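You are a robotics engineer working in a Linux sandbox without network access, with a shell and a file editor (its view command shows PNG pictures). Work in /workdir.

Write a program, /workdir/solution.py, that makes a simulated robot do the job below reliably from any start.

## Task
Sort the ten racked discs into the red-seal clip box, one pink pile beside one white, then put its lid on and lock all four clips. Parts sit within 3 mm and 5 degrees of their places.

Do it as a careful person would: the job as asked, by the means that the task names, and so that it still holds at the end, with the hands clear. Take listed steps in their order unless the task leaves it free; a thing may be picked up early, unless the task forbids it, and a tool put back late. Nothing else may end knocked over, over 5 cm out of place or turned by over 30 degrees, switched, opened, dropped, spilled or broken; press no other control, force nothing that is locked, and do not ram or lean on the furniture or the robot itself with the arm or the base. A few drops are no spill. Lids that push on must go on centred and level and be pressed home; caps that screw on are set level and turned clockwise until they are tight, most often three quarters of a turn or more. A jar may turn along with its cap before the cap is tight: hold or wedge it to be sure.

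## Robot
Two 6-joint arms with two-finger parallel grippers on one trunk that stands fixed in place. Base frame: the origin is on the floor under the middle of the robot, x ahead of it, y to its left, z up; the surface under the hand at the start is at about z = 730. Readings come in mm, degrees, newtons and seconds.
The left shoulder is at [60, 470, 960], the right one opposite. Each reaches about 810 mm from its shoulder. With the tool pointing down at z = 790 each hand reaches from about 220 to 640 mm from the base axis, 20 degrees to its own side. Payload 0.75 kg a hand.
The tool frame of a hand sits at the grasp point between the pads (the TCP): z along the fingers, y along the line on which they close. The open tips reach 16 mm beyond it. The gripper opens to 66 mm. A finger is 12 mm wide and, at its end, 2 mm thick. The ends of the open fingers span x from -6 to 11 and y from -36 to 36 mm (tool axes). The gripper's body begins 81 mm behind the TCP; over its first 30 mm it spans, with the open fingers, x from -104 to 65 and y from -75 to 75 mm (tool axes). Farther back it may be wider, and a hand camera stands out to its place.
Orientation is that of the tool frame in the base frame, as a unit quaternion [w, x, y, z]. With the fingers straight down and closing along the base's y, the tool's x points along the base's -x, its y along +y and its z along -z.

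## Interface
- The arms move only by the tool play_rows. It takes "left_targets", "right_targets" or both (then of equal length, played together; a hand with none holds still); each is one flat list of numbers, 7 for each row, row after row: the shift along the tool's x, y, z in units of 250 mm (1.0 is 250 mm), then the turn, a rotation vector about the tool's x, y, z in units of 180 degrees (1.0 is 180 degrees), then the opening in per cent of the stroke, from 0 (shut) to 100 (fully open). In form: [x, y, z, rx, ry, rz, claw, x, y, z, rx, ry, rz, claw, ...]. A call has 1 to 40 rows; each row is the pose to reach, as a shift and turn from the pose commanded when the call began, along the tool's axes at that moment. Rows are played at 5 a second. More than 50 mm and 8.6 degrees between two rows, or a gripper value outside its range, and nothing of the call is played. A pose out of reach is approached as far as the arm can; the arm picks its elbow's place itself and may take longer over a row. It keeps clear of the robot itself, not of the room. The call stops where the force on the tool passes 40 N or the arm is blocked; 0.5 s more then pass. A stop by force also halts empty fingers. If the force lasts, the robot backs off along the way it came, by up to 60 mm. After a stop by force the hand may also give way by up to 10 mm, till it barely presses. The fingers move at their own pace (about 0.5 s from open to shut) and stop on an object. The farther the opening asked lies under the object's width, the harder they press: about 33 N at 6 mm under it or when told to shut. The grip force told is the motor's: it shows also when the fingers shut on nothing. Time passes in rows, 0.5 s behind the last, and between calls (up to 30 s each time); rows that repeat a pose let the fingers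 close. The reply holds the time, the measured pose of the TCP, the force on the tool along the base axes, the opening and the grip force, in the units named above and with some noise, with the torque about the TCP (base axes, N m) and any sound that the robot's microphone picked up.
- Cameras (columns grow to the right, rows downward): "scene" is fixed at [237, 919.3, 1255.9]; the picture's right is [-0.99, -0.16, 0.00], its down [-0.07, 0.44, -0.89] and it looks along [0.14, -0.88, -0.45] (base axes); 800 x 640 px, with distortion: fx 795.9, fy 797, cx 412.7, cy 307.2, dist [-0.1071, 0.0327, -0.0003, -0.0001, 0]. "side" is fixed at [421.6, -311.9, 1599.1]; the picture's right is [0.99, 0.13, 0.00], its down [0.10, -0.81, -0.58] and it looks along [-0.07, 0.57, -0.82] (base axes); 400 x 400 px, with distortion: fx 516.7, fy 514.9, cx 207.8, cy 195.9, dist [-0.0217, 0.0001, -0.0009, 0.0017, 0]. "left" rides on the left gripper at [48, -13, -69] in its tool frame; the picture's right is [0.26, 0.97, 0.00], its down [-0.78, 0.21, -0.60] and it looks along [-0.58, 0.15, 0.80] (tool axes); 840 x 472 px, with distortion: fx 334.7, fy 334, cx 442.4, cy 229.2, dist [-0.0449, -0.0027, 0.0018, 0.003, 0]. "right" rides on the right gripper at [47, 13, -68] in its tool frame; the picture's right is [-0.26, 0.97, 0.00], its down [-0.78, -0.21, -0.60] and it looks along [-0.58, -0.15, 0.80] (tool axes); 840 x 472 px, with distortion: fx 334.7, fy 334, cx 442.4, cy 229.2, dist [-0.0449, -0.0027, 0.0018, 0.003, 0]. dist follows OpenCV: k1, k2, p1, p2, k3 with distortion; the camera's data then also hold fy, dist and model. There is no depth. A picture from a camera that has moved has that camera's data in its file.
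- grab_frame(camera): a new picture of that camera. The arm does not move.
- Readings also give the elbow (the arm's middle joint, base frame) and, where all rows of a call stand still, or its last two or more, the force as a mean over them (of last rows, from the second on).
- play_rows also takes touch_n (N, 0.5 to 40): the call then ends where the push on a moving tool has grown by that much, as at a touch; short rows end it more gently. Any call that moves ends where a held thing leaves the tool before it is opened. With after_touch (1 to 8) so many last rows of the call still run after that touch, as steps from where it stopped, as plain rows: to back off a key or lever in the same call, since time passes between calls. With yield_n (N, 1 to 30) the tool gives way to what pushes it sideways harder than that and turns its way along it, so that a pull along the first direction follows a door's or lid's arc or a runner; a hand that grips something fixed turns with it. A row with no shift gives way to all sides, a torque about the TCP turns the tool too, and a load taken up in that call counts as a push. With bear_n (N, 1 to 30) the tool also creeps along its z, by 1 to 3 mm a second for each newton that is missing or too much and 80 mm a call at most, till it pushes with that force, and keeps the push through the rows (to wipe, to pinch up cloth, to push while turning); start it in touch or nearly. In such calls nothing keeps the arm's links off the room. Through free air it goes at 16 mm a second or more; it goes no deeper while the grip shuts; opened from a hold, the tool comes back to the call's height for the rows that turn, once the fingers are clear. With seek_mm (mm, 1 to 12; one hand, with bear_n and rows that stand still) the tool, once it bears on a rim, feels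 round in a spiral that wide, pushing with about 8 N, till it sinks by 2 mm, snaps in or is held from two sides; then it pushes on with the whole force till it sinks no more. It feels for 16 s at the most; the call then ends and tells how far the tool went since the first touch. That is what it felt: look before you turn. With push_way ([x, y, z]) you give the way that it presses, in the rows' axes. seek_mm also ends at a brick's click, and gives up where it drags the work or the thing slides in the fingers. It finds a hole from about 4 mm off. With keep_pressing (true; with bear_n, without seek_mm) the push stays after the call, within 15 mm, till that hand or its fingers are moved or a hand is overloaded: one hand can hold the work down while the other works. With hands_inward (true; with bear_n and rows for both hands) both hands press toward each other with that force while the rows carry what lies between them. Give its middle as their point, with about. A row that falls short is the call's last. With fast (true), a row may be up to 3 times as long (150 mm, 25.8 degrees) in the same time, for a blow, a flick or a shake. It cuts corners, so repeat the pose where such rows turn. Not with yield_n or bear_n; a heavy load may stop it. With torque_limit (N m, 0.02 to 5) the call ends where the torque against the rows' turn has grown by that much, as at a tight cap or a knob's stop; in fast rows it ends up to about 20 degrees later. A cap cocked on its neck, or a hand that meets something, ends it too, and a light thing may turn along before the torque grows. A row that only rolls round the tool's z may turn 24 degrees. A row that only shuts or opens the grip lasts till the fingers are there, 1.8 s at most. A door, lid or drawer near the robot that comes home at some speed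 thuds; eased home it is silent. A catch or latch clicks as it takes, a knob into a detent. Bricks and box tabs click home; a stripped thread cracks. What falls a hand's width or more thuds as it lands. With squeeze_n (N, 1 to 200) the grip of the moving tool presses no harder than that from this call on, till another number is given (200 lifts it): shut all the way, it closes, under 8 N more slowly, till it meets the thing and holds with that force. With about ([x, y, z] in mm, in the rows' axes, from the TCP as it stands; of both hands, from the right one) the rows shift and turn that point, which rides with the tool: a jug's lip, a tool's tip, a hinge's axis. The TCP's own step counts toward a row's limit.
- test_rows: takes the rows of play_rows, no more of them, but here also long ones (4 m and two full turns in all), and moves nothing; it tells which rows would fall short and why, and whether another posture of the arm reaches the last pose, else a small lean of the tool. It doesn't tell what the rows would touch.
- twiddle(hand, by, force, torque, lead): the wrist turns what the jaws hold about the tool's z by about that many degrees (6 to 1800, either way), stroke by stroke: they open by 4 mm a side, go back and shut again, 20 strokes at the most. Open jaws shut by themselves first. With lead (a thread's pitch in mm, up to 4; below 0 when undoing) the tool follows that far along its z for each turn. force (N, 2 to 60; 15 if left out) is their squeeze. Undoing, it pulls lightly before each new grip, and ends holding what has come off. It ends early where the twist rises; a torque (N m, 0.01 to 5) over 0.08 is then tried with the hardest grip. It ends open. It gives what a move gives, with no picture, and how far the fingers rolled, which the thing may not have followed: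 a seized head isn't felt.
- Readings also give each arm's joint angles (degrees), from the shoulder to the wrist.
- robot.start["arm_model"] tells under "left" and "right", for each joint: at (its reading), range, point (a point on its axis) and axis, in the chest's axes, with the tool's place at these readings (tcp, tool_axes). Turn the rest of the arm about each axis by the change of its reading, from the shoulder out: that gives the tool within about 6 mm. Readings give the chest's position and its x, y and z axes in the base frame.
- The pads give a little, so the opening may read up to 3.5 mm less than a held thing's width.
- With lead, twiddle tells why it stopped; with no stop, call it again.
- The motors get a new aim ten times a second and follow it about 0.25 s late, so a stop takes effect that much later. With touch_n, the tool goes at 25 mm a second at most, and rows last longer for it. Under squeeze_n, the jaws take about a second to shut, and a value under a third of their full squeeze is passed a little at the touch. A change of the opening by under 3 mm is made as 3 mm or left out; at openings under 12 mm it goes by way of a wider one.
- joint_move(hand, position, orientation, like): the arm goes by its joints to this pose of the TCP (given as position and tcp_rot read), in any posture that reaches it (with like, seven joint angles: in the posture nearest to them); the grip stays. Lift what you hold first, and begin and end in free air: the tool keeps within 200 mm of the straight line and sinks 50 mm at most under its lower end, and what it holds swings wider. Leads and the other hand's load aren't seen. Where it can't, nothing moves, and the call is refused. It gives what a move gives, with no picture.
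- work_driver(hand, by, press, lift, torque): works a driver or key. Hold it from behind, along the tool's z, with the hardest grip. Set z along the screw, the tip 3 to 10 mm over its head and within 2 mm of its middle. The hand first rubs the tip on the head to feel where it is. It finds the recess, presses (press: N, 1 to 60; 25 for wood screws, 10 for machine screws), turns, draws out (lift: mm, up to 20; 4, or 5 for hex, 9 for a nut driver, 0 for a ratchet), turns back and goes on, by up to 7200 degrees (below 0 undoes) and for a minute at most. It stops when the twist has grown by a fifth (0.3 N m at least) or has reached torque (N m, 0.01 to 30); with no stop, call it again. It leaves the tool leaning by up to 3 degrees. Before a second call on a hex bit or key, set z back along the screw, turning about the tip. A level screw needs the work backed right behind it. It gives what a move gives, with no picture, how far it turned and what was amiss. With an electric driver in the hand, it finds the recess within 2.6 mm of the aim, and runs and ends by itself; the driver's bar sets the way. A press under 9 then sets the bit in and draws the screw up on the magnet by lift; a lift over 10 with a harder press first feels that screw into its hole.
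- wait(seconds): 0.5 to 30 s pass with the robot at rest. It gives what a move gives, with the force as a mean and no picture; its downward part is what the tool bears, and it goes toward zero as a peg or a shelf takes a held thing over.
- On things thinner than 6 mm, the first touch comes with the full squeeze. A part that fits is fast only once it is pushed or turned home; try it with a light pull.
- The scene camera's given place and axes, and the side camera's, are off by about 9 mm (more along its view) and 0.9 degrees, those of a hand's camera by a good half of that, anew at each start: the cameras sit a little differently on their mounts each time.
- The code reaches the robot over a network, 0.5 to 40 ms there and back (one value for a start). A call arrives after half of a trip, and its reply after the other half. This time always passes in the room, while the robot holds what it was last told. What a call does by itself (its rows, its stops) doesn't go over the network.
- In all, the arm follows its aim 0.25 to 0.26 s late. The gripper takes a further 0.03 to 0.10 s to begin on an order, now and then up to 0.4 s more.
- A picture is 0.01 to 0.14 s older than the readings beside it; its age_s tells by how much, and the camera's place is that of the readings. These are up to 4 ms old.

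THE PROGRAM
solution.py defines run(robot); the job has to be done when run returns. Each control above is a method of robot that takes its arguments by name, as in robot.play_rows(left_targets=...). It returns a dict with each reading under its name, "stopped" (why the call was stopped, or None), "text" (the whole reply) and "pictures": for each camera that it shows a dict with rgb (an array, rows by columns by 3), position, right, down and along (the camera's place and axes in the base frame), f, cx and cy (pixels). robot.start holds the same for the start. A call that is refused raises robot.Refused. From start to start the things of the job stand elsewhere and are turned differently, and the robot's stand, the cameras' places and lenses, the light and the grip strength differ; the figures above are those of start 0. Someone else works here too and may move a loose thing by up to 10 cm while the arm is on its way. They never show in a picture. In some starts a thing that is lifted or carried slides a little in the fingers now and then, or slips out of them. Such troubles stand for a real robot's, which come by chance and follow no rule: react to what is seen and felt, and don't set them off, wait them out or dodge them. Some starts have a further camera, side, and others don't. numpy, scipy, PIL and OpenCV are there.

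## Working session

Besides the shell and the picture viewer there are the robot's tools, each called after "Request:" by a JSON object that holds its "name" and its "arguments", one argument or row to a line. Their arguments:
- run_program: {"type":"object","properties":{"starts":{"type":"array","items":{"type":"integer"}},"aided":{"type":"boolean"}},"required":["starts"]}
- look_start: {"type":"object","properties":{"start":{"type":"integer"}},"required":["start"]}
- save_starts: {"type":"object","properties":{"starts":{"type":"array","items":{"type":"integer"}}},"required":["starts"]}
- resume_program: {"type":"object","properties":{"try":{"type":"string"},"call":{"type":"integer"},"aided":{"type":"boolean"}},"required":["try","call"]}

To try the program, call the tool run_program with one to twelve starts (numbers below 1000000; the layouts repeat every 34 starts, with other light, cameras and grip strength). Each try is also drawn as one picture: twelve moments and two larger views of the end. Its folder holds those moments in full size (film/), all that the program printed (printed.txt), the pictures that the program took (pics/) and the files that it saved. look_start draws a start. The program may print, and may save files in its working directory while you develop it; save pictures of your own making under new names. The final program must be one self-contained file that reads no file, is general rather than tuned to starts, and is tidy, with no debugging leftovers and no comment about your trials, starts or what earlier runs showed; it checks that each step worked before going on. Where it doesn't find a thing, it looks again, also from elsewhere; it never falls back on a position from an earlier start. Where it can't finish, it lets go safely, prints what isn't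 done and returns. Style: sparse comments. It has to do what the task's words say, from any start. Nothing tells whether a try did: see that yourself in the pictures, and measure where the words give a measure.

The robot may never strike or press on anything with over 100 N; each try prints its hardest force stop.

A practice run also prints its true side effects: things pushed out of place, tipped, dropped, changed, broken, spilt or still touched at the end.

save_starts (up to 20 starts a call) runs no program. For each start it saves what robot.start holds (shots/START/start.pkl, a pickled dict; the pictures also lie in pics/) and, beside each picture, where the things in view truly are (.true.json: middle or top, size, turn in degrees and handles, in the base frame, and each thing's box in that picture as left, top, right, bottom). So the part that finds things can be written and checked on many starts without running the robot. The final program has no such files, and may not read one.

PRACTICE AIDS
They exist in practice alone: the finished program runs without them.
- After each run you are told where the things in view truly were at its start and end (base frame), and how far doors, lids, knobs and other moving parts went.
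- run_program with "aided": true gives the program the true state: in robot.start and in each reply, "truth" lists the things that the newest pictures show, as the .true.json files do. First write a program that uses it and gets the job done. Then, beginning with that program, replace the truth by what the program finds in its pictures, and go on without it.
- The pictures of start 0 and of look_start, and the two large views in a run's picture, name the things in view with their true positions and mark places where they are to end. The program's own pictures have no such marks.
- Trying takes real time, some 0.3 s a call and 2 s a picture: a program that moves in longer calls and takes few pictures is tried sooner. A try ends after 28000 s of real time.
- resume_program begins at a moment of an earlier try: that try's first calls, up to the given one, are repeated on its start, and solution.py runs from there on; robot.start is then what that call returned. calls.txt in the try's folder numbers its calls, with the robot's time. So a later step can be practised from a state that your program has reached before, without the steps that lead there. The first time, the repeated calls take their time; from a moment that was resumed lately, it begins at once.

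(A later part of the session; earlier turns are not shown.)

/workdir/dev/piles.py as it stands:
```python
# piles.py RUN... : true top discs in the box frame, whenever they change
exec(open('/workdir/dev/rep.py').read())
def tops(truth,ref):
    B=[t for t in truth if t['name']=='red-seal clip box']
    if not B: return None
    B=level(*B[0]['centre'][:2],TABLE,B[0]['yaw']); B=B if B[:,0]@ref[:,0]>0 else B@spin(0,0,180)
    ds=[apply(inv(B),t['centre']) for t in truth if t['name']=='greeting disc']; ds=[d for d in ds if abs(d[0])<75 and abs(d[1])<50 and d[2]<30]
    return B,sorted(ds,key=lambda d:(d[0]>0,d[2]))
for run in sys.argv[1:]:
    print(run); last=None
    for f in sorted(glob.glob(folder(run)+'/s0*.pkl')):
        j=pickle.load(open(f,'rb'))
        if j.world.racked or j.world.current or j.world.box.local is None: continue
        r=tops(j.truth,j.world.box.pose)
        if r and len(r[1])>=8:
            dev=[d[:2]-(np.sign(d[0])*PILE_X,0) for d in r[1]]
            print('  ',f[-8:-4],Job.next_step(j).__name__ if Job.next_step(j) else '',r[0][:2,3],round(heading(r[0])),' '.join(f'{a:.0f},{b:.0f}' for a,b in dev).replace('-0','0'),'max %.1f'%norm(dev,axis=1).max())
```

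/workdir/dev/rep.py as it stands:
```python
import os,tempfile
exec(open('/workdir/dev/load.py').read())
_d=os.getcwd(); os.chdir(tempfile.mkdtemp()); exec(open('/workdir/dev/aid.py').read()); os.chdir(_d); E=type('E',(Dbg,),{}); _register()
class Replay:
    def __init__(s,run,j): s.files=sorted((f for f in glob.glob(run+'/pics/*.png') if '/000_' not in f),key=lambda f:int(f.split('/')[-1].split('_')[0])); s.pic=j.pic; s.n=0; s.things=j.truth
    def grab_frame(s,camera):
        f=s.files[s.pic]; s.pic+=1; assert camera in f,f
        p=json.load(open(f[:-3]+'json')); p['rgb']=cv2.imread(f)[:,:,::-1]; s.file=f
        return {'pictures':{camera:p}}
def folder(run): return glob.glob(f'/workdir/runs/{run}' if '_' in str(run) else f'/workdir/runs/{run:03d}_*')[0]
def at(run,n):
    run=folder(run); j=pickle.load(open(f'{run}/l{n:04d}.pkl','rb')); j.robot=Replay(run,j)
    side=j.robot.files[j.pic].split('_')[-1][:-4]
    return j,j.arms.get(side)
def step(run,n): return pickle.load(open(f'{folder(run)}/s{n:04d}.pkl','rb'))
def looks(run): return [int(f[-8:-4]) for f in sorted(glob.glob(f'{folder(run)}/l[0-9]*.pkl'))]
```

Request:
{"name": "run_program", "arguments": {
  "starts": [72,78,96,97,99,101],
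  "aided": true
}}

```text
start 72: the program ran to its end; ended at 689 s after 522 calls; force stops 0; side effects: none; picture: runs/059_start72/film.png
truly, at the start (base frame, mm): red-seal clip box middle [344.0, 28.0, 760.0], turned -156.0 degrees; greeting disc middle [329.0, 292.0, 775.0], turned -86.0 degrees; greeting disc middle [365.0, 294.0, 775.0], turned -86.0 degrees; greeting disc middle [401.0, 296.0, 775.0], turned -86.0 degrees; greeting disc middle [437.0, 299.0, 775.0], turned -86.0 degrees; greeting disc middle [473.0, 301.0, 775.0], turned -86.0 degrees; greeting disc middle [238.0, -112.0, 775.0], turned -99.0 degrees; greeting disc middle [274.0, -118.0, 775.0], turned -99.0 degrees; greeting disc middle [309.0, -123.0, 775.0], turned -99.0 degrees; greeting disc middle [345.0, -129.0, 775.0], turned -99.0 degrees; greeting disc middle [380.0, -135.0, 775.0], turned -99.0 degrees; red-seal lid middle [511.0, 55.0, 776.0], turned -73.0 degrees; disc rack middle [401.0, 296.0, 744.0], turned -86.0 degrees; red lid three-dot clip middle [484.0, 143.0, 780.0], turned to 0.0 degrees (shut 90.0, open 0.0); disc rack middle [309.0, -123.0, 744.0], turned -99.0 degrees; red lid four-dot clip middle [449.0, 36.0, 780.0], turned to 0.0 degrees (shut 90.0, open 0.0)
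truly, at the end (base frame, mm): red-seal clip box middle [340.0, 31.0, 760.0], turned -155.0 degrees; greeting disc middle [372.0, 47.0, 736.0], turned -73.0 degrees; greeting disc middle [310.0, 15.0, 735.0], turned -56.0 degrees; greeting disc middle [372.0, 47.0, 733.0], turned -72.0 degrees; greeting disc middle [372.0, 46.0, 734.0], turned -72.0 degrees; greeting disc middle [309.0, 17.0, 733.0], turned -56.0 degrees; greeting disc middle [308.0, 19.0, 736.0], turned -73.0 degrees; greeting disc middle [372.0, 47.0, 737.0], turned -44.0 degrees; greeting disc middle [307.0, 16.0, 737.0], turned -89.0 degrees; greeting disc middle [372.0, 47.0, 739.0], turned -43.0 degrees; greeting disc middle [372.0, 47.0, 740.0], turned -74.0 degrees; red-seal lid middle [340.0, 31.0, 792.0], turned -155.0 degrees; disc rack middle [402.0, 297.0, 744.0], turned -86.0 degrees
truly, parts that move: red lid three-dot clip turns from 90 (shut) to 0 (open) degrees: 0 at the start, 0 to 90 on the way, 90 at the end; red lid four-dot clip turns from 90 (shut) to 0 (open) degrees: 0 at the start, 0 to 90 on the way, 90 at the end; red lid one-dot clip turns from 90 (shut) to 0 (open) degrees: 0 at the start, 0 to 90 on the way, 90 at the end; red lid two-dot clip turns from 90 (shut) to 0 (open) degrees: 0 at the start, 0 to 90 on the way, 90 at the end

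start 78: the program ran to its end; ended at 607 s after 476 calls; force stops 0; side effects: none; picture: runs/059_start78/film.png
truly, at the start (base frame, mm): red-seal clip box middle [360.0, 212.0, 760.0], turned 177.0 degrees; greeting disc middle [325.0, 360.0, 775.0], turned -78.0 degrees; greeting disc middle [360.0, 368.0, 775.0], turned -78.0 degrees; greeting disc middle [395.0, 375.0, 775.0], turned -78.0 degrees; greeting disc middle [431.0, 383.0, 775.0], turned -78.0 degrees; greeting disc middle [466.0, 390.0, 775.0], turned -78.0 degrees; greeting disc middle [343.0, -79.0, 775.0], turned -87.0 degrees; greeting disc middle [379.0, -77.0, 775.0], turned -87.0 degrees; greeting disc middle [415.0, -75.0, 775.0], turned -87.0 degrees; greeting disc middle [450.0, -73.0, 775.0], turned -87.0 degrees; greeting disc middle [486.0, -70.0, 775.0], turned -87.0 degrees; red-seal lid middle [555.0, 190.0, 776.0], turned -76.0 degrees; disc rack middle [415.0, -75.0, 744.0], turned -87.0 degrees; disc rack middle [395.0, 375.0, 744.0], turned -78.0 degrees; red lid three-dot clip middle [533.0, 280.0, 780.0], turned to 0.0 degrees (shut 90.0, open 0.0); red lid four-dot clip middle [492.0, 175.0, 780.0], turned to 0.0 degrees (shut 90.0, open 0.0)
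truly, at the end (base frame, mm): red-seal clip box middle [359.0, 208.0, 760.0], turned 178.0 degrees; greeting disc middle [326.0, 209.0, 734.0], turned -84.0 degrees; greeting disc middle [395.0, 205.0, 733.0], turned -100.0 degrees; greeting disc middle [326.0, 209.0, 733.0], turned -85.0 degrees; greeting disc middle [326.0, 209.0, 736.0], turned -85.0 degrees; greeting disc middle [395.0, 206.0, 735.0], turned -99.0 degrees; greeting disc middle [395.0, 207.0, 737.0], turned -70.0 degrees; greeting disc middle [326.0, 208.0, 737.0], turned -115.0 degrees; greeting disc middle [395.0, 206.0, 736.0], turned -70.0 degrees; greeting disc middle [326.0, 207.0, 739.0], turned -128.0 degrees; greeting disc middle [326.0, 208.0, 740.0], turned -129.0 degrees; red-seal lid middle [359.0, 208.0, 792.0], turned -2.0 degrees; disc rack middle [390.0, 375.0, 744.0], turned -78.0 degrees; red lid two-dot clip middle [362.0, 263.0, 785.0], turned to 90.0 degrees (shut 90.0, open 0.0); red lid three-dot clip middle [277.0, 211.0, 785.0], turned to 90.0 degrees (shut 90.0, open 0.0); red lid one-dot clip middle [442.0, 204.0, 785.0], turned to 90.0 degrees (shut 90.0, open 0.0)
truly, parts that move: red lid three-dot clip turns from 90 (shut) to 0 (open) degrees: 0 at the start, 0 to 90 on the way, 90 at the end; red lid four-dot clip turns from 90 (shut) to 0 (open) degrees: 0 at the start, 0 to 90 on the way, 90 at the end; red lid one-dot clip turns from 90 (shut) to 0 (open) degrees: 0 at the start, 0 to 90 on the way, 90 at the end; red lid two-dot clip turns from 90 (shut) to 0 (open) degrees: 0 at the start, 0 to 90 on the way, 90 at the end

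start 96: the program ran to its end; ended at 727 s after 539 calls; force stops 0; side effects: none; picture: runs/059_start96/film.png
truly, at the start (base frame, mm): red-seal clip box middle [362.0, -11.0, 760.0], turned 8.0 degrees; greeting disc middle [383.0, 224.0, 775.0], turned -99.0 degrees; greeting disc middle [418.0, 219.0, 775.0], turned -99.0 degrees; greeting disc middle [454.0, 213.0, 775.0], turned -99.0 degrees; greeting disc middle [489.0, 207.0, 775.0], turned -99.0 degrees; greeting disc middle [525.0, 201.0, 775.0], turned -99.0 degrees; greeting disc middle [295.0, -158.0, 775.0], turned -101.0 degrees; greeting disc middle [330.0, -164.0, 775.0], turned -101.0 degrees; greeting disc middle [365.0, -171.0, 775.0], turned -101.0 degrees; greeting disc middle [401.0, -178.0, 775.0], turned -101.0 degrees; greeting disc middle [436.0, -185.0, 775.0], turned -101.0 degrees; red-seal lid middle [530.0, 26.0, 776.0], turned -91.0 degrees; disc rack middle [365.0, -171.0, 744.0], turned -101.0 degrees; red lid four-dot clip middle [465.0, 27.0, 780.0], turned to 0.0 degrees (shut 90.0, open 0.0); disc rack middle [454.0, 213.0, 744.0], turned -99.0 degrees; red lid three-dot clip middle [531.0, 118.0, 780.0], turned to 0.0 degrees (shut 90.0, open 0.0)
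truly, at the end (base frame, mm): red-seal clip box middle [343.0, -13.0, 760.0], turned 6.0 degrees; greeting disc middle [350.0, -13.0, 736.0], turned -92.0 degrees; greeting disc middle [308.0, -16.0, 742.0], turned -77.0 degrees; greeting disc middle [350.0, -12.0, 733.0], turned -93.0 degrees; greeting disc middle [350.0, -13.0, 734.0], turned -97.0 degrees; greeting disc middle [306.0, -17.0, 743.0], turned -77.0 degrees; greeting disc middle [307.0, -16.0, 740.0], turned -79.0 degrees; greeting disc middle [351.0, -14.0, 740.0], turned -92.0 degrees; greeting disc middle [310.0, -17.0, 740.0], turned -78.0 degrees; greeting disc middle [350.0, -14.0, 737.0], turned -93.0 degrees; greeting disc middle [351.0, -13.0, 738.0], turned -93.0 degrees; red-seal lid middle [343.0, -13.0, 792.0], turned -174.0 degrees
truly, parts that move: red lid four-dot clip turns from 90 (shut) to 0 (open) degrees: 0 at the start, 0 to 90 on the way, 90 at the end; red lid three-dot clip turns from 90 (shut) to 0 (open) degrees: 0 at the start, 0 to 90 on the way, 90 at the end; red lid one-dot clip turns from 90 (shut) to 0 (open) degrees: 0 at the start, 0 to 90 on the way, 90 at the end; red lid two-dot clip turns from 90 (shut) to 0 (open) degrees: 0 at the start, 0 to 90 on the way, 90 at the end

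start 97: the program ran to its end; ended at 847 s after 597 calls; force stops 0; side effects: none; picture: runs/059_start97/film.png
truly, at the start (base frame, mm): red-seal clip box middle [419.0, 150.0, 760.0], turned -92.0 degrees; greeting disc middle [412.0, 322.0, 775.0], turned -97.0 degrees; greeting disc middle [448.0, 318.0, 775.0], turned -97.0 degrees; greeting disc middle [484.0, 313.0, 775.0], turned -97.0 degrees; greeting disc middle [519.0, 308.0, 775.0], turned -97.0 degrees; greeting disc middle [555.0, 304.0, 775.0], turned -97.0 degrees; greeting disc middle [428.0, -75.0, 775.0], turned -120.0 degrees; greeting disc middle [460.0, -93.0, 775.0], turned -120.0 degrees; greeting disc middle [491.0, -110.0, 775.0], turned -120.0 degrees; greeting disc middle [522.0, -128.0, 775.0], turned -120.0 degrees; greeting disc middle [553.0, -146.0, 775.0], turned -120.0 degrees; red-seal lid middle [585.0, 96.0, 776.0], turned -88.0 degrees; disc rack middle [491.0, -110.0, 744.0], turned -120.0 degrees; red lid four-dot clip middle [520.0, 94.0, 780.0], turned to 0.0 degrees (shut 90.0, open 0.0); disc rack middle [484.0, 313.0, 744.0], turned -97.0 degrees; red lid three-dot clip middle [582.0, 189.0, 780.0], turned to 0.0 degrees (shut 90.0, open 0.0)
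truly, at the end (base frame, mm): red-seal clip box middle [414.0, 157.0, 760.0], turned -92.0 degrees; greeting disc middle [415.0, 193.0, 736.0], turned -176.0 degrees; greeting disc middle [414.0, 121.0, 735.0], turned 170.0 degrees; greeting disc middle [415.0, 192.0, 733.0], turned -9.0 degrees; greeting disc middle [416.0, 192.0, 734.0], turned -174.0 degrees; greeting disc middle [413.0, 121.0, 733.0], turned 170.0 degrees; greeting disc middle [413.0, 121.0, 737.0], turned 127.0 degrees; greeting disc middle [415.0, 192.0, 737.0], turned -129.0 degrees; greeting disc middle [414.0, 122.0, 736.0], turned 126.0 degrees; greeting disc middle [413.0, 193.0, 739.0], turned -144.0 degrees; greeting disc middle [414.0, 193.0, 740.0], turned -142.0 degrees; red-seal lid middle [414.0, 157.0, 792.0], turned -91.0 degrees; red lid three-dot clip middle [416.0, 240.0, 785.0], turned to 90.0 degrees (shut 90.0, open 0.0); disc rack middle [488.0, 312.0, 744.0], turned -97.0 degrees; red lid four-dot clip middle [358.0, 158.0, 785.0], turned to 90.0 degrees (shut 90.0, open 0.0)
truly, parts that move: red lid four-dot clip turns from 90 (shut) to 0 (open) degrees: 0 at the start, 0 to 90 on the way, 90 at the end; red lid three-dot clip turns from 90 (shut) to 0 (open) degrees: 0 at the start, 0 to 90 on the way, 90 at the end; red lid one-dot clip turns from 90 (shut) to 0 (open) degrees: 0 at the start, 0 to 90 on the way, 90 at the end; red lid two-dot clip turns from 90 (shut) to 0 (open) degrees: 0 at the start, 0 to 90 on the way, 90 at the end

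start 99: the program ran to its end; ended at 639 s after 516 calls; force stops 0; side effects: none; picture: runs/059_start99/film.png
truly, at the start (base frame, mm): red-seal clip box middle [332.0, 216.0, 760.0], turned -113.0 degrees; greeting disc middle [367.0, 373.0, 775.0], turned -70.0 degrees; greeting disc middle [401.0, 385.0, 775.0], turned -70.0 degrees; greeting disc middle [435.0, 398.0, 775.0], turned -70.0 degrees; greeting disc middle [469.0, 410.0, 775.0], turned -70.0 degrees; greeting disc middle [502.0, 423.0, 775.0], turned -70.0 degrees; greeting disc middle [283.0, -50.0, 775.0], turned -59.0 degrees; greeting disc middle [314.0, -32.0, 775.0], turned -59.0 degrees; greeting disc middle [345.0, -13.0, 775.0], turned -59.0 degrees; greeting disc middle [376.0, 5.0, 775.0], turned -59.0 degrees; greeting disc middle [407.0, 24.0, 775.0], turned -59.0 degrees; red-seal lid middle [505.0, 188.0, 776.0], turned -94.0 degrees; disc rack middle [345.0, -13.0, 744.0], turned -59.0 degrees; red lid one-dot clip middle [499.0, 95.0, 780.0], turned to 0.0 degrees (shut 90.0, open 0.0); red lid four-dot clip middle [440.0, 192.0, 780.0], turned to 0.0 degrees (shut 90.0, open 0.0); lid block middle [505.0, 188.0, 752.0], turned -94.0 degrees
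truly, at the end (base frame, mm): red-seal clip box middle [322.0, 220.0, 760.0], turned -113.0 degrees; greeting disc middle [336.0, 254.0, 739.0], turned -30.0 degrees; greeting disc middle [308.0, 187.0, 735.0], turned -15.0 degrees; greeting disc middle [336.0, 253.0, 733.0], turned -32.0 degrees; greeting disc middle [335.0, 254.0, 740.0], turned -32.0 degrees; greeting disc middle [309.0, 187.0, 737.0], turned 157.0 degrees; greeting disc middle [309.0, 187.0, 736.0], turned -15.0 degrees; greeting disc middle [335.0, 254.0, 736.0], turned -31.0 degrees; greeting disc middle [308.0, 188.0, 733.0], turned -14.0 degrees; greeting disc middle [336.0, 253.0, 734.0], turned -28.0 degrees; greeting disc middle [335.0, 253.0, 737.0], turned -31.0 degrees; red-seal lid middle [322.0, 220.0, 792.0], turned -113.0 degrees; red lid three-dot clip middle [355.0, 296.0, 785.0], turned to 90.0 degrees (shut 90.0, open 0.0); red lid four-dot clip middle [271.0, 242.0, 785.0], turned to 90.0 degrees (shut 90.0, open 0.0); disc rack middle [434.0, 398.0, 744.0], turned -70.0 degrees; red lid two-dot clip middle [373.0, 198.0, 785.0], turned to 90.0 degrees (shut 90.0, open 0.0)
truly, parts that move: red lid one-dot clip turns from 90 (shut) to 0 (open) degrees: 0 at the start, 0 to 90 on the way, 90 at the end; red lid four-dot clip turns from 90 (shut) to 0 (open) degrees: 0 at the start, 0 to 90 on the way, 90 at the end; red lid three-dot clip turns from 90 (shut) to 0 (open) degrees: 0 at the start, 0 to 90 on the way, 90 at the end; red lid two-dot clip turns from 90 (shut) to 0 (open) degrees: 0 at the start, 0 to 90 on the way, 90 at the end

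start 101: the program ran to its end; ended at 632 s after 491 calls; force stops 0; side effects: none; picture: runs/059_start101/film.png
truly, at the start (base frame, mm): red-seal clip box middle [346.0, 82.0, 760.0], turned 121.0 degrees; greeting disc middle [318.0, 341.0, 775.0], turned -120.0 degrees; greeting disc middle [350.0, 323.0, 775.0], turned -120.0 degrees; greeting disc middle [381.0, 305.0, 775.0], turned -120.0 degrees; greeting disc middle [412.0, 287.0, 775.0], turned -120.0 degrees; greeting disc middle [443.0, 269.0, 775.0], turned -120.0 degrees; greeting disc middle [253.0, -128.0, 775.0], turned -74.0 degrees; greeting disc middle [288.0, -119.0, 775.0], turned -74.0 degrees; greeting disc middle [323.0, -109.0, 775.0], turned -74.0 degrees; greeting disc middle [357.0, -99.0, 775.0], turned -74.0 degrees; greeting disc middle [392.0, -89.0, 775.0], turned -74.0 degrees; red-seal lid middle [496.0, 118.0, 776.0], turned -79.0 degrees; disc rack middle [323.0, -109.0, 744.0], turned -74.0 degrees; red lid three-dot clip middle [479.0, 209.0, 780.0], turned to 0.0 degrees (shut 90.0, open 0.0); red lid four-dot clip middle [433.0, 106.0, 780.0], turned to 0.0 degrees (shut 90.0, open 0.0); disc rack middle [381.0, 305.0, 744.0], turned -120.0 degrees
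truly, at the end (base frame, mm): red-seal clip box middle [344.0, 79.0, 760.0], turned 122.0 degrees; greeting disc middle [325.0, 108.0, 736.0], turned -143.0 degrees; greeting disc middle [362.0, 49.0, 735.0], turned -156.0 degrees; greeting disc middle [325.0, 108.0, 733.0], turned -141.0 degrees; greeting disc middle [325.0, 108.0, 734.0], turned -142.0 degrees; greeting disc middle [362.0, 49.0, 733.0], turned -156.0 degrees; greeting disc middle [361.0, 48.0, 737.0], turned 21.0 degrees; greeting disc middle [325.0, 108.0, 739.0], turned 43.0 degrees; greeting disc middle [361.0, 48.0, 736.0], turned 22.0 degrees; greeting disc middle [325.0, 108.0, 737.0], turned 44.0 degrees; greeting disc middle [326.0, 109.0, 740.0], turned -171.0 degrees; red-seal lid middle [344.0, 79.0, 792.0], turned -58.0 degrees; disc rack middle [382.0, 305.0, 744.0], turned -119.0 degrees; red lid three-dot clip middle [300.0, 150.0, 785.0], turned to 90.0 degrees (shut 90.0, open 0.0)
truly, parts that move: red lid three-dot clip turns from 90 (shut) to 0 (open) degrees: 0 at the start, 0 to 90 on the way, 90 at the end; red lid four-dot clip turns from 90 (shut) to 0 (open) degrees: 0 at the start, 0 to 90 on the way, 90 at the end; red lid one-dot clip turns from 90 (shut) to 0 (open) degrees: 0 at the start, 0 to 90 on the way, 90 at the end; red lid two-dot clip turns from 90 (shut) to 0 (open) degrees: 0 at the start, 0 to 90 on the way, 90 at the end
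```

```bash
cd /workdir; python3 dev/sumr.py 059; python3 dev/lay.py 059; grep -h "scene#" runs/059_start*/log.txt | awk '{print $0}' | grep -v "slide \[-\?0\. *-\?0\. *-\?0\.\]" | cut -c1-120 | head -20; grep -c "scene#" runs/059_start*/log.txt
```

```text
059_start101 steps 30 #480 inspect t=601 misfit ['1.4'] heard ['snap', 'click', 'click', 'click', 'click']
     pick_l:1.3 lay_li(0mm 0d):1.3 lock_c(2mm 0d):2.0 lock_c(1mm 0d):2.2 lock_c(1mm 0d):2.1 lock_c(4mm 0d):2.2 inspec(0mm 0d):2.0
       -1,0 0,1 -1,1 -1,1 0,0 0,0 0,0 0,0 0,0 0,-1
       0,1 0,1 0,2 0,2 -1,1 -1,1 -1,1 -1,1 -1,1 0,-1
059_start72 steps 30 #511 inspect t=658 misfit ['0.6', '0.6', '0.7'] heard ['snap', 'click', 'click', 'click', 'click']
     pick_l:3.2 lay_li(0mm 0d):3.2 lock_c(9mm 0d):3.1 lock_c(4mm 0d):3.6 lock_c(1mm 0d):3.2 lock_c(1mm 0d):3.6 inspec(4mm 0d):2.9
       2,0 2,-2 2,2 0,0 1,2 1,1 0,1 0,1 0,1 0,1
       1,0 1,-2 1,3 -1,0 0,1 0,0 0,1 0,1 0,1 0,1
059_start78 steps 30 #464 inspect t=573 misfit ['1.0'] heard ['snap', 'click', 'click', 'click', 'click']
     pick_l:1.4 lay_li(0mm 0d):1.4 lock_c(3mm 1d):2.6 lock_c(2mm 0d):1.8 lock_c(3mm 1d):2.9 lock_c(3mm 1d):1.8 inspec(1mm 0d):3.2
       -1,0 -1,0 -1,-1 -1,-1 1,-1 1,0 1,0 1,1 1,1 1,1
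       -1,2 -1,1 -1,1 -1,0 -2,0 -2,0 -2,0 -2,1 -2,2 -2,1
059_start96 steps 30 #528 inspect t=694 misfit ['0.7'] heard ['snap', 'click', 'click', 'click', 'click']
     pick_l:28.5 lay_li(0mm 0d):28.5 lock_c(5mm 1d):28.3 lock_c(1mm 0d):28.5 lock_c(5mm 0d):28.5 lock_c(3mm 1d):28.5 inspec(4mm 1d):28.5
       4,0 2,1 2,1 -1,0 -28,0 -28,-1 -28,-1 -28,-1 -28,-1 -28,-2
       -1,1 2,-1 0,1 -2,0 -28,0 -28,-1 -28,-1 -28,-2 -27,-1 -27,-2
059_start97 steps 35 #585 inspect t=809 misfit ['0.4'] heard ['snap', 'click', 'click', 'click', 'click']
     pick_l:2.3 lay_li(0mm 0d):2.3 lock_c(4mm 0d):2.3 lock_c(2mm 0d):2.3 lock_c(1mm 0d):2.3 lock_c(3mm 1d):2.7 inspec(3mm 1d):2.3
       -1,0 -1,0 -1,-1 -1,0 0,0 -1,-1 1,-1 0,0 1,2 1,0
       -1,0 -1,-1 0,-1 -1,0 0,0 0,-1 1,0 0,0 1,2 1,1
059_start99 steps 30 #504 inspect t=604 misfit ['0.2'] heard ['snap', 'click', 'click', 'click', 'click']
     pick_l:1.7 lay_li(0mm 0d):1.7 lock_c(5mm 0d):1.5 lock_c(3mm 0d):1.7 lock_c(4mm 0d):2.3 lock_c(2mm 0d):1.7 inspec(0mm 0d):1.7
       0,1 -1,0 -1,0 -1,0 1,0 1,0 0,1 0,1 1,0 1,1
       0,0 -1,0 0,-1 0,-1 1,0 1,0 1,1 0,1 1,0 1,1
57 rms est 1.35 true at release 1.57 rest 0.99  rest-release 1.71 moved>1.5: 2
72 l w 3 0 24 180 6.4 -3.7 -4.7 -1.7 -0.8 3.6 -155.1
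96 l p 2 0 24 0 3.4 -5.4 -4.8 0.1 0.1 3.1 7.0
n 1:n10 m0.3 r1.3 2:n11 m-0.1 r0.7 3:n12 m-0.1 r0.9 4:n12 m-0.4 r0.7 5:n6 m1.3 r1.3 6:n6 m0.5 r1.1
way 0:n57 m0.1 r1.0
tilt 8:n3 m-0.3 r1.0 16:n9 m-0.6 r1.0 24:n45 m0.3 r1.0
flip 0:n28 m0.1 r1.0 180:n29 m0.1 r1.0
  scene#119 r0:83/83 r1:36/70 box:118/132 lid:154/160 disc:46/48 slide [ 0. -0.  0.]
  scene#124 r0:83/83 r1:24/58 box:111/124 lid:151/160 disc:41/49 slide [ 0.  0. -0.]
  scene#225 r0:98/98 r1:40/78 box:143/160 lid:142/160 disc:48/48 slide [ 0. -0.  0.]
  scene#230 r0:98/98 r1:29/57 box:124/134 lid:146/160 disc:36/47 slide [ 0.  0. -0.]
  scene#234 r0:98/98 r1:28/58 box:130/139 lid:151/160 disc:32/48 slide [ 0.  0. -0.]
  scene#293 r0:104/104 r1:49/85 box:133/160 lid:142/160 disc:48/49 slide [ 0.  0. -0.]
  scene#333 r0:104/104 r1:37/77 box:118/137 lid:144/160 disc:43/49 slide [ 0. -0.  0.]
  scene#343 r0:104/104 r1:28/63 box:113/126 lid:150/160 disc:43/49 slide [ 0. -0.  0.]
  scene#378 r0:104/104 r1:45/69 box:122/141 lid:149/160 disc:30/47 slide [ 0. -0.  0.]
  scene#82 r0:102/102 r1:21/70 box:149/151 lid:134/160 disc:41/41 slide [ 0. -0.  0.]
  scene#121 r0:102/102 r1:22/71 box:151/153 lid:128/160 disc:41/41 slide [ 0.  0. -0.]
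  scene#126 r0:101/102 r1:13/58 box:143/144 lid:135/160 disc:29/38 slide [ 0.  0. -0.]
  scene#130 r0:102/102 r1:9/49 box:127/128 lid:132/160 disc:29/44 slide [ 0.  0. -0.]
  scene#165 r0:103/104 r1:14/69 box:140/143 lid:132/160 disc:27/30 slide [-3.9  0.1 -3.6]
  scene#210 r0:104/104 r1:39/60 box:136/139 lid:134/160 disc:31/32 slide [ 0. -0.  0.]
  scene#240 r0:104/104 r1:70/93 box:155/157 lid:135/160 disc:25/35 slide [ 0. -0.  0.]
  scene#244 r0:103/104 r1:60/83 box:147/150 lid:132/160 disc:27/31 slide [-3.1  0.  -6.7]
  scene#277 r0:104/104 r1:69/94 box:156/157 lid:132/160 disc:28/34 slide [ 0.  0. -0.]
  scene#282 r0:104/104 r1:57/82 box:143/147 lid:133/160 disc:26/29 slide [-1.1  0.  -6. ]
  scene#395 r0:104/104 r1:26/48 box:133/135 lid:133/160 disc:22/45 slide [ 0.  0. -0.]
runs/059_start101/log.txt:30
runs/059_start72/log.txt:31
runs/059_start78/log.txt:32
runs/059_start96/log.txt:30
runs/059_start97/log.txt:35
runs/059_start99/log.txt:34
```

```bash
cd /workdir; ls runs | tail -8; wc -l dev/src/*.py; python3 dev/sumr.py 059; grep -n -E "true piles|scene#|LEAN" runs/059_start96/log.txt | head -80
```

```text
058_start87
058_start91
059_start101
059_start72
059_start78
059_start96
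059_start97
059_start99
  119 dev/src/00_head.py
  298 dev/src/10_vision.py
  127 dev/src/20_arm.py
  343 dev/src/30_world.py
  150 dev/src/40_plan.py
  149 dev/src/50_robot.py
  681 dev/src/60_job.py
 1867 total
059_start101 steps 30 #480 inspect t=601 misfit ['1.4'] heard ['snap', 'click', 'click', 'click', 'click']
     pick_l:1.3 lay_li(0mm 0d):1.3 lock_c(2mm 0d):2.0 lock_c(1mm 0d):2.2 lock_c(1mm 0d):2.1 lock_c(4mm 0d):2.2 inspec(0mm 0d):2.0
       -1,0 0,1 -1,1 -1,1 0,0 0,0 0,0 0,0 0,0 0,-1
       0,1 0,1 0,2 0,2 -1,1 -1,1 -1,1 -1,1 -1,1 0,-1
059_start72 steps 30 #511 inspect t=658 misfit ['0.6', '0.6', '0.7'] heard ['snap', 'click', 'click', 'click', 'click']
     pick_l:3.2 lay_li(0mm 0d):3.2 lock_c(9mm 0d):3.1 lock_c(4mm 0d):3.6 lock_c(1mm 0d):3.2 lock_c(1mm 0d):3.6 inspec(4mm 0d):2.9
       2,0 2,-2 2,2 0,0 1,2 1,1 0,1 0,1 0,1 0,1
       1,0 1,-2 1,3 -1,0 0,1 0,0 0,1 0,1 0,1 0,1
059_start78 steps 30 #464 inspect t=573 misfit ['1.0'] heard ['snap', 'click', 'click', 'click', 'click']
     pick_l:1.4 lay_li(0mm 0d):1.4 lock_c(3mm 1d):2.6 lock_c(2mm 0d):1.8 lock_c(3mm 1d):2.9 lock_c(3mm 1d):1.8 inspec(1mm 0d):3.2
       -1,0 -1,0 -1,-1 -1,-1 1,-1 1,0 1,0 1,1 1,1 1,1
       -1,2 -1,1 -1,1 -1,0 -2,0 -2,0 -2,0 -2,1 -2,2 -2,1
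059_start96 steps 30 #528 inspect t=694 misfit ['0.7'] heard ['snap', 'click', 'click', 'click', 'click']
     pick_l:28.5 lay_li(0mm 0d):28.5 lock_c(5mm 1d):28.3 lock_c(1mm 0d):28.5 lock_c(5mm 0d):28.5 lock_c(3mm 1d):28.5 inspec(4mm 1d):28.5
       4,0 2,1 2,1 -1,0 -28,0 -28,-1 -28,-1 -28,-1 -28,-1 -28,-2
       -1,1 2,-1 0,1 -2,0 -28,0 -28,-1 -28,-1 -28,-2 -27,-1 -27,-2
059_start97 steps 35 #585 inspect t=809 misfit ['0.4'] heard ['snap', 'click', 'click', 'click', 'click']
     pick_l:2.3 lay_li(0mm 0d):2.3 lock_c(4mm 0d):2.3 lock_c(2mm 0d):2.3 lock_c(1mm 0d):2.3 lock_c(3mm 1d):2.7 inspec(3mm 1d):2.3
       -1,0 -1,0 -1,-1 -1,0 0,0 -1,-1 1,-1 0,0 1,2 1,0
       -1,0 -1,-1 0,-1 -1,0 0,0 0,-1 1,0 0,0 1,2 1,1
059_start99 steps 30 #504 inspect t=604 misfit ['0.2'] heard ['snap', 'click', 'click', 'click', 'click']
     pick_l:1.7 lay_li(0mm 0d):1.7 lock_c(5mm 0d):1.5 lock_c(3mm 0d):1.7 lock_c(4mm 0d):2.3 lock_c(2mm 0d):1.7 inspec(0mm 0d):1.7
       0,1 -1,0 -1,0 -1,0 1,0 1,0 0,1 0,1 1,0 1,1
       0,0 -1,0 0,-1 0,-1 1,0 1,0 1,1 0,1 1,0 1,1
20:  scene#57 r0:82/82 r1:25/87 box:152/159 lid:156/160 disc:45/47 slide [-0.  0. -0.]
22:  scene#62 r0:82/82 r1:20/74 box:140/149 lid:158/160 disc:24/36 slide [ 0. -0.  0.]
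24:  scene#67 r0:82/82 r1:22/62 box:129/136 lid:155/160 disc:23/38 slide [-0. -0.  0.]
26:  #73 l t0.2 o27.6 corr[-0.6 -0.2  0.8] !r1:4/22 box:37/54 !lid:17/36 disc:45/45 Ebox[-2.3 -5.8 -0.9] LEAN[36.2 -1.8  6.1] slope5 finger2.5 true
27:  #75 l t0.2 o27.6 corr[ 0.7 -0.6  0.2] !r1:6/22 box:44/56 !lid:9/38 disc:31/45 Ebox[-2.3 -6.1 -0.9] LEAN[36.  -1.6  5.5] slope3 finger7.0 true
29:  true piles [36.1 -2.   3. ]
38:  scene#97 r0:86/87 r1:27/88 box:149/159 lid:155/160 disc:36/38 slide [-0. -0.  0.]
40:  scene#102 r0:87/87 r1:19/74 box:141/150 lid:155/160 disc:30/37 slide [-0. -0.  0.]
42:  scene#107 r0:86/87 r1:22/71 box:133/142 lid:158/160 disc:25/42 slide [-0. -0.  0.]
44:  #113 l t0.2 o27.6 corr[-0.2 -0.3 -0.3] !r1:4/21 !box:32/49 lid:24/37 disc:40/45 P:23/25 Elid[-0.1 -7.9 -0.6] LEAN[35.6 -2.2  8.9] slope8 finger-1.5 true[36.1 -2.   8. ]T174
45:  #115 l t0.2 o27.6 corr[ 0.2  0.3 -0.1] !r1:4/22 box:34/49 !lid:14/36 disc:44/45 P:23/23 Ebox[-1.1 -6.  -0.9] LEAN[35.7 -0.5  7.3] slope6 finger1.9 true[36.2 -1.   7. ]T176
47:  true piles [35.5  1.1  3. ] [35.4  0.1  5. ]
56:  scene#139 r0:84/89 r1:20/87 box:151/159 lid:159/160 disc:34/35 slide [ 0. -0.  0.]
58:  scene#144 r0:89/89 r1:22/75 box:141/150 lid:156/160 disc:26/34 slide [ 0. -0.  0.]
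60:  scene#147 r0:89/89 r1:20/68 box:130/138 lid:156/160 disc:21/36 slide [ 0. -0.  0.]
62:  #153 l t0.2 o27.6 corr[ 0.1 -0.3 -0. ] !r1:9/21 box:37/49 lid:45/45 disc:37/45 P:21/30 Ebox[ 0.2 -5.6 -1.2] Elid[ 0.6 -8.  -0.7] LEAN[35.3  1.4 14.1] slope12 finger-2.7 true[37.3 -0.2 15. ]T165
63:  #155 l t0.1 o27.6 corr[ 0.1  0.1 -0.2] !r1:7/20 box:38/46 lid:45/47 disc:37/45 P:27/29 Ebox[ 0.1 -5.4 -1.2] Elid[ 0.7 -7.9 -0.7] LEAN[35.  -0.  14.5] slope12 finger-5.1 true[37.2 -1.2 16. ]T163
65:  true piles [35.5  1.1  3. ] [36.3 -0.1  5. ] [35.2 -0.9  6. ]
74:  scene#177 r0:89/89 r1:22/90 box:147/159 lid:158/160 disc:35/38 slide [-0. -0. -0.]
76:  scene#182 r0:88/89 r1:15/76 box:137/151 lid:158/160 disc:25/35 slide [ 0. -0. -0.]
78:  scene#186 r0:89/89 r1:15/66 box:135/143 lid:158/160 disc:25/41 slide [-0.  0.  0.]
80:  #190 r t0.2 o27.6 corr[-1.   0.1 -0.1] !r0:20/37 box:33/45 lid:39/57 disc:45/46 P:21/24 Ebox[-2.4 -7.6 -1.5] Elid[ -2.  -11.1  -1. ] LEAN[35.5  0.3 11.7] slope9 finger-0.0 true[36.2 -1.  12. ]T172
82:  true piles [35.5  1.1  3. ] [36.3 -0.1  5. ] [36.3 -0.1  6. ] [36.2 -1.   7. ]
91:  scene#214 r0:89/89 r1:11/95 box:146/159 lid:157/160 disc:34/38 slide [-0. -0. -0.]
93:  scene#219 r0:89/89 r1:10/82 box:144/152 lid:157/160 disc:29/37 slide [-0. -0. -0.]
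95:  scene#224 r0:89/89 r1:5/67 box:135/142 lid:155/160 disc:19/44 slide [-0.  0.  0.]
97:  #230 r t0.1 o27.6 corr[-0.1  0.2 -0.1] !r0:20/40 box:29/39 lid:50/65 disc:47/47 P:23/26 Ebox[-1.9 -7.5 -1.4] Elid[ -1.5 -11.   -1.1] LEAN[36.2  0.2 15.6] slope14 finger2.7 true[36.3 -0.1 16. ]T166
99:  true piles [35.5  1.1  3. ] [35.2 -0.9  5. ] [35.4  0.1  6. ] [36.2 -1.   7. ] [35.4  0.1  9. ]
108:  scene#254 r0:89/89 r1:35/97 box:147/159 lid:157/160 disc:37/38 slide [-0. -0. -0.]
110:  scene#259 r0:89/89 r1:28/82 box:143/152 lid:155/160 disc:27/36 slide [-0. -0. -0.]
112:  scene#264 r0:89/89 r1:23/69 box:135/144 lid:157/160 disc:22/43 slide [-0. -0. -0.]
114:  #270 r t0.1 o27.6 corr[-0.5  0.3 -0.1] r0:25/41 box:35/44 lid:52/68 disc:46/46 P:22/25 Ebox[-1.5 -7.6 -1.4] Elid[ -1.3 -11.2  -1.1] LEAN[35.7 -1.  14.1] slope9 finger0.7 true[37.2 -1.2 15. ]T171
115:  #272 r t0.1 o27.6 corr[ 0.1 -0.  -0.1] r0:24/40 box:26/42 lid:45/63 disc:46/46 P:26/29 Ebox[-1.4 -7.6 -1.4] Elid[ -1.2 -11.2  -1.1] LEAN[35.8 -0.5 13. ] slope7 finger2.0 true[36.2 -1.  13. ]T173
117:  true piles [35.5  1.1  3. ] [35.2 -0.9  4. ] [35.4  0.1  6. ] [36.2 -1.   7. ] [35.4  0.1  9. ] [36.1 -2.  10. ]
126:  scene#295 r0:89/89 r1:38/102 box:153/159 lid:158/160 disc:34/36 slide [-0.  0.  0.]
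128:  scene#300 r0:89/89 r1:34/89 box:142/151 lid:157/160 disc:16/35 slide [-0.  0.  0.]
130:  scene#305 r0:89/89 r1:33/73 box:132/140 lid:158/160 disc:7/36 slide [0. 0. 0.]
132:  #311 r t0.1 o27.6 corr[-0.1  0.2  0.2] !r0:9/10 box:20/26 !disc:11/41 !P:0/26 Ebox[ 5.1 -6.6 -0.8] LEAN[-36.3   0.   13.2] slope18 finger-3.9 true[-36.5  -1.6  11. ]T12
134:  true piles [-36.5  -1.6  11. ]T12 [ 1.  -0.1  3. ] [ 0.7 -2.1  4. ] [ 1.9 -1.2  6. ] [ 1.7 -2.2  7. ] [ 1.9 -1.2  8. ] [ 1.6 -3.2 10. ]
143:  scene#333 r0:89/89 r1:38/103 box:153/160 lid:158/160 disc:30/34 slide [0. 0. 0.]
145:  scene#338 r0:89/89 r1:34/87 box:144/153 lid:157/160 disc:12/31 slide [-0.  0.  0.]
147:  scene#342 r0:87/89 r1:36/68 box:132/142 lid:156/160 disc:1/35 slide [0. 0. 0.]
149:  #348 r t0.2 o27.6 corr[ 0.2 -0.2 -0.1] box:21/28 disc:38/38 !P:2/23 W:11/17 Ebox[-1.4 -6.6 -0.7] LEAN[-36.7   2.3  18.2] slope17 finger-7.0 true[-36.1   1.4  20. ]T16
151:  true piles [-34.4  -0.8  10. ]T12 [-37.1   1.5  11. ]T12 [3.1 0.6 3. ] [ 2.9 -1.4  4. ] [ 3.  -0.4  6. ] [ 2.9 -1.4  7. ] [ 3.  -0.4  8. ] [ 3.7 -2.5 10. ]
160:  scene#370 r0:92/92 r1:39/102 box:146/159 lid:156/160 disc:34/35 slide [ 0.  0. -0.]
162:  scene#375 r0:91/92 r1:38/76 box:143/153 lid:154/160 disc:22/33 slide [-0.  0. -0.]
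164:  scene#379 r0:92/92 r1:34/75 box:132/141 lid:157/160 disc:6/35 slide [ 0.  0. -0.]
166:  #385 l t0.2 o27.6 corr[0.6 0.1 0.3] !r1:6/24 box:22/28 disc:44/44 !P:3/31 W:22/25 Ebox[-1.4 -7.6 -0.6] LEAN[-36.7   1.   14.1] slope16 finger-1.5 true[-38.2   0.7  16. ]T18 [-37.1   1.5  11. ]T11 [-34.4  -0.8  10. ]T11
167:  #387 l t0.3 o27.6 corr[0.3 0.1 0.1] !r1:7/25 box:23/28 disc:40/41 !P:2/32 W:22/27 Ebox[-0.5 -7.7 -0.6] LEAN[-37.    0.2  14.3] slope17 finger-3.9 true[-37.3  -0.5  16. ]T18 [-36.1   1.4  11. ]T12 [-34.4  -0.8  10. ]T12
169:  true piles [-34.4  -0.8  10. ]T12 [-36.1   1.4  11. ]T12 [-36.2   0.4  13. ]T12 [ 4.  -0.5  3. ] [ 3.8 -1.5  4. ] [ 3.8 -1.5  6. ] [ 3.8 -1.5  7. ] [ 3.8 -1.5  8. ] [ 3.7 -2.5 10. ]
178:  scene#406 r0:104/104 r1:43/102 box:144/160 lid:156/160 disc:35/36 slide [ 0. -0.  0.]
180:  scene#411 r0:104/104 r1:39/80 box:146/154 lid:157/160 disc:21/34 slide [-0. -0.  0.]
182:  scene#416 r0:104/104 r1:36/77 box:137/145 lid:156/160 disc:8/35 slide [ 0. -0.  0.]
184:  #422 l t0.3 o27.6 corr[ 0.1  0.1 -0.3] !r1:5/21 box:25/31 !disc:23/42 !P:1/29 !W:10/22 Ebox[ 3.7 -6.8 -0.6] LEAN[-35.6   0.   15.5] slope14 finger1.8 true
186:  true piles [-31.3  -0.2  10. ]T12 [-33.1   1.   11. ]T12 [-33.1   1.   12. ]T12 [-36.2   0.4  13. ]T12 [7.1 0.1 3. ] [ 6.9 -0.9  4. ] [ 6.9 -0.9  6. ] [ 6.9 -0.9  7. ] [ 6.9 -0.9  8. ] [ 6.8 -1.8 10. ]
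```

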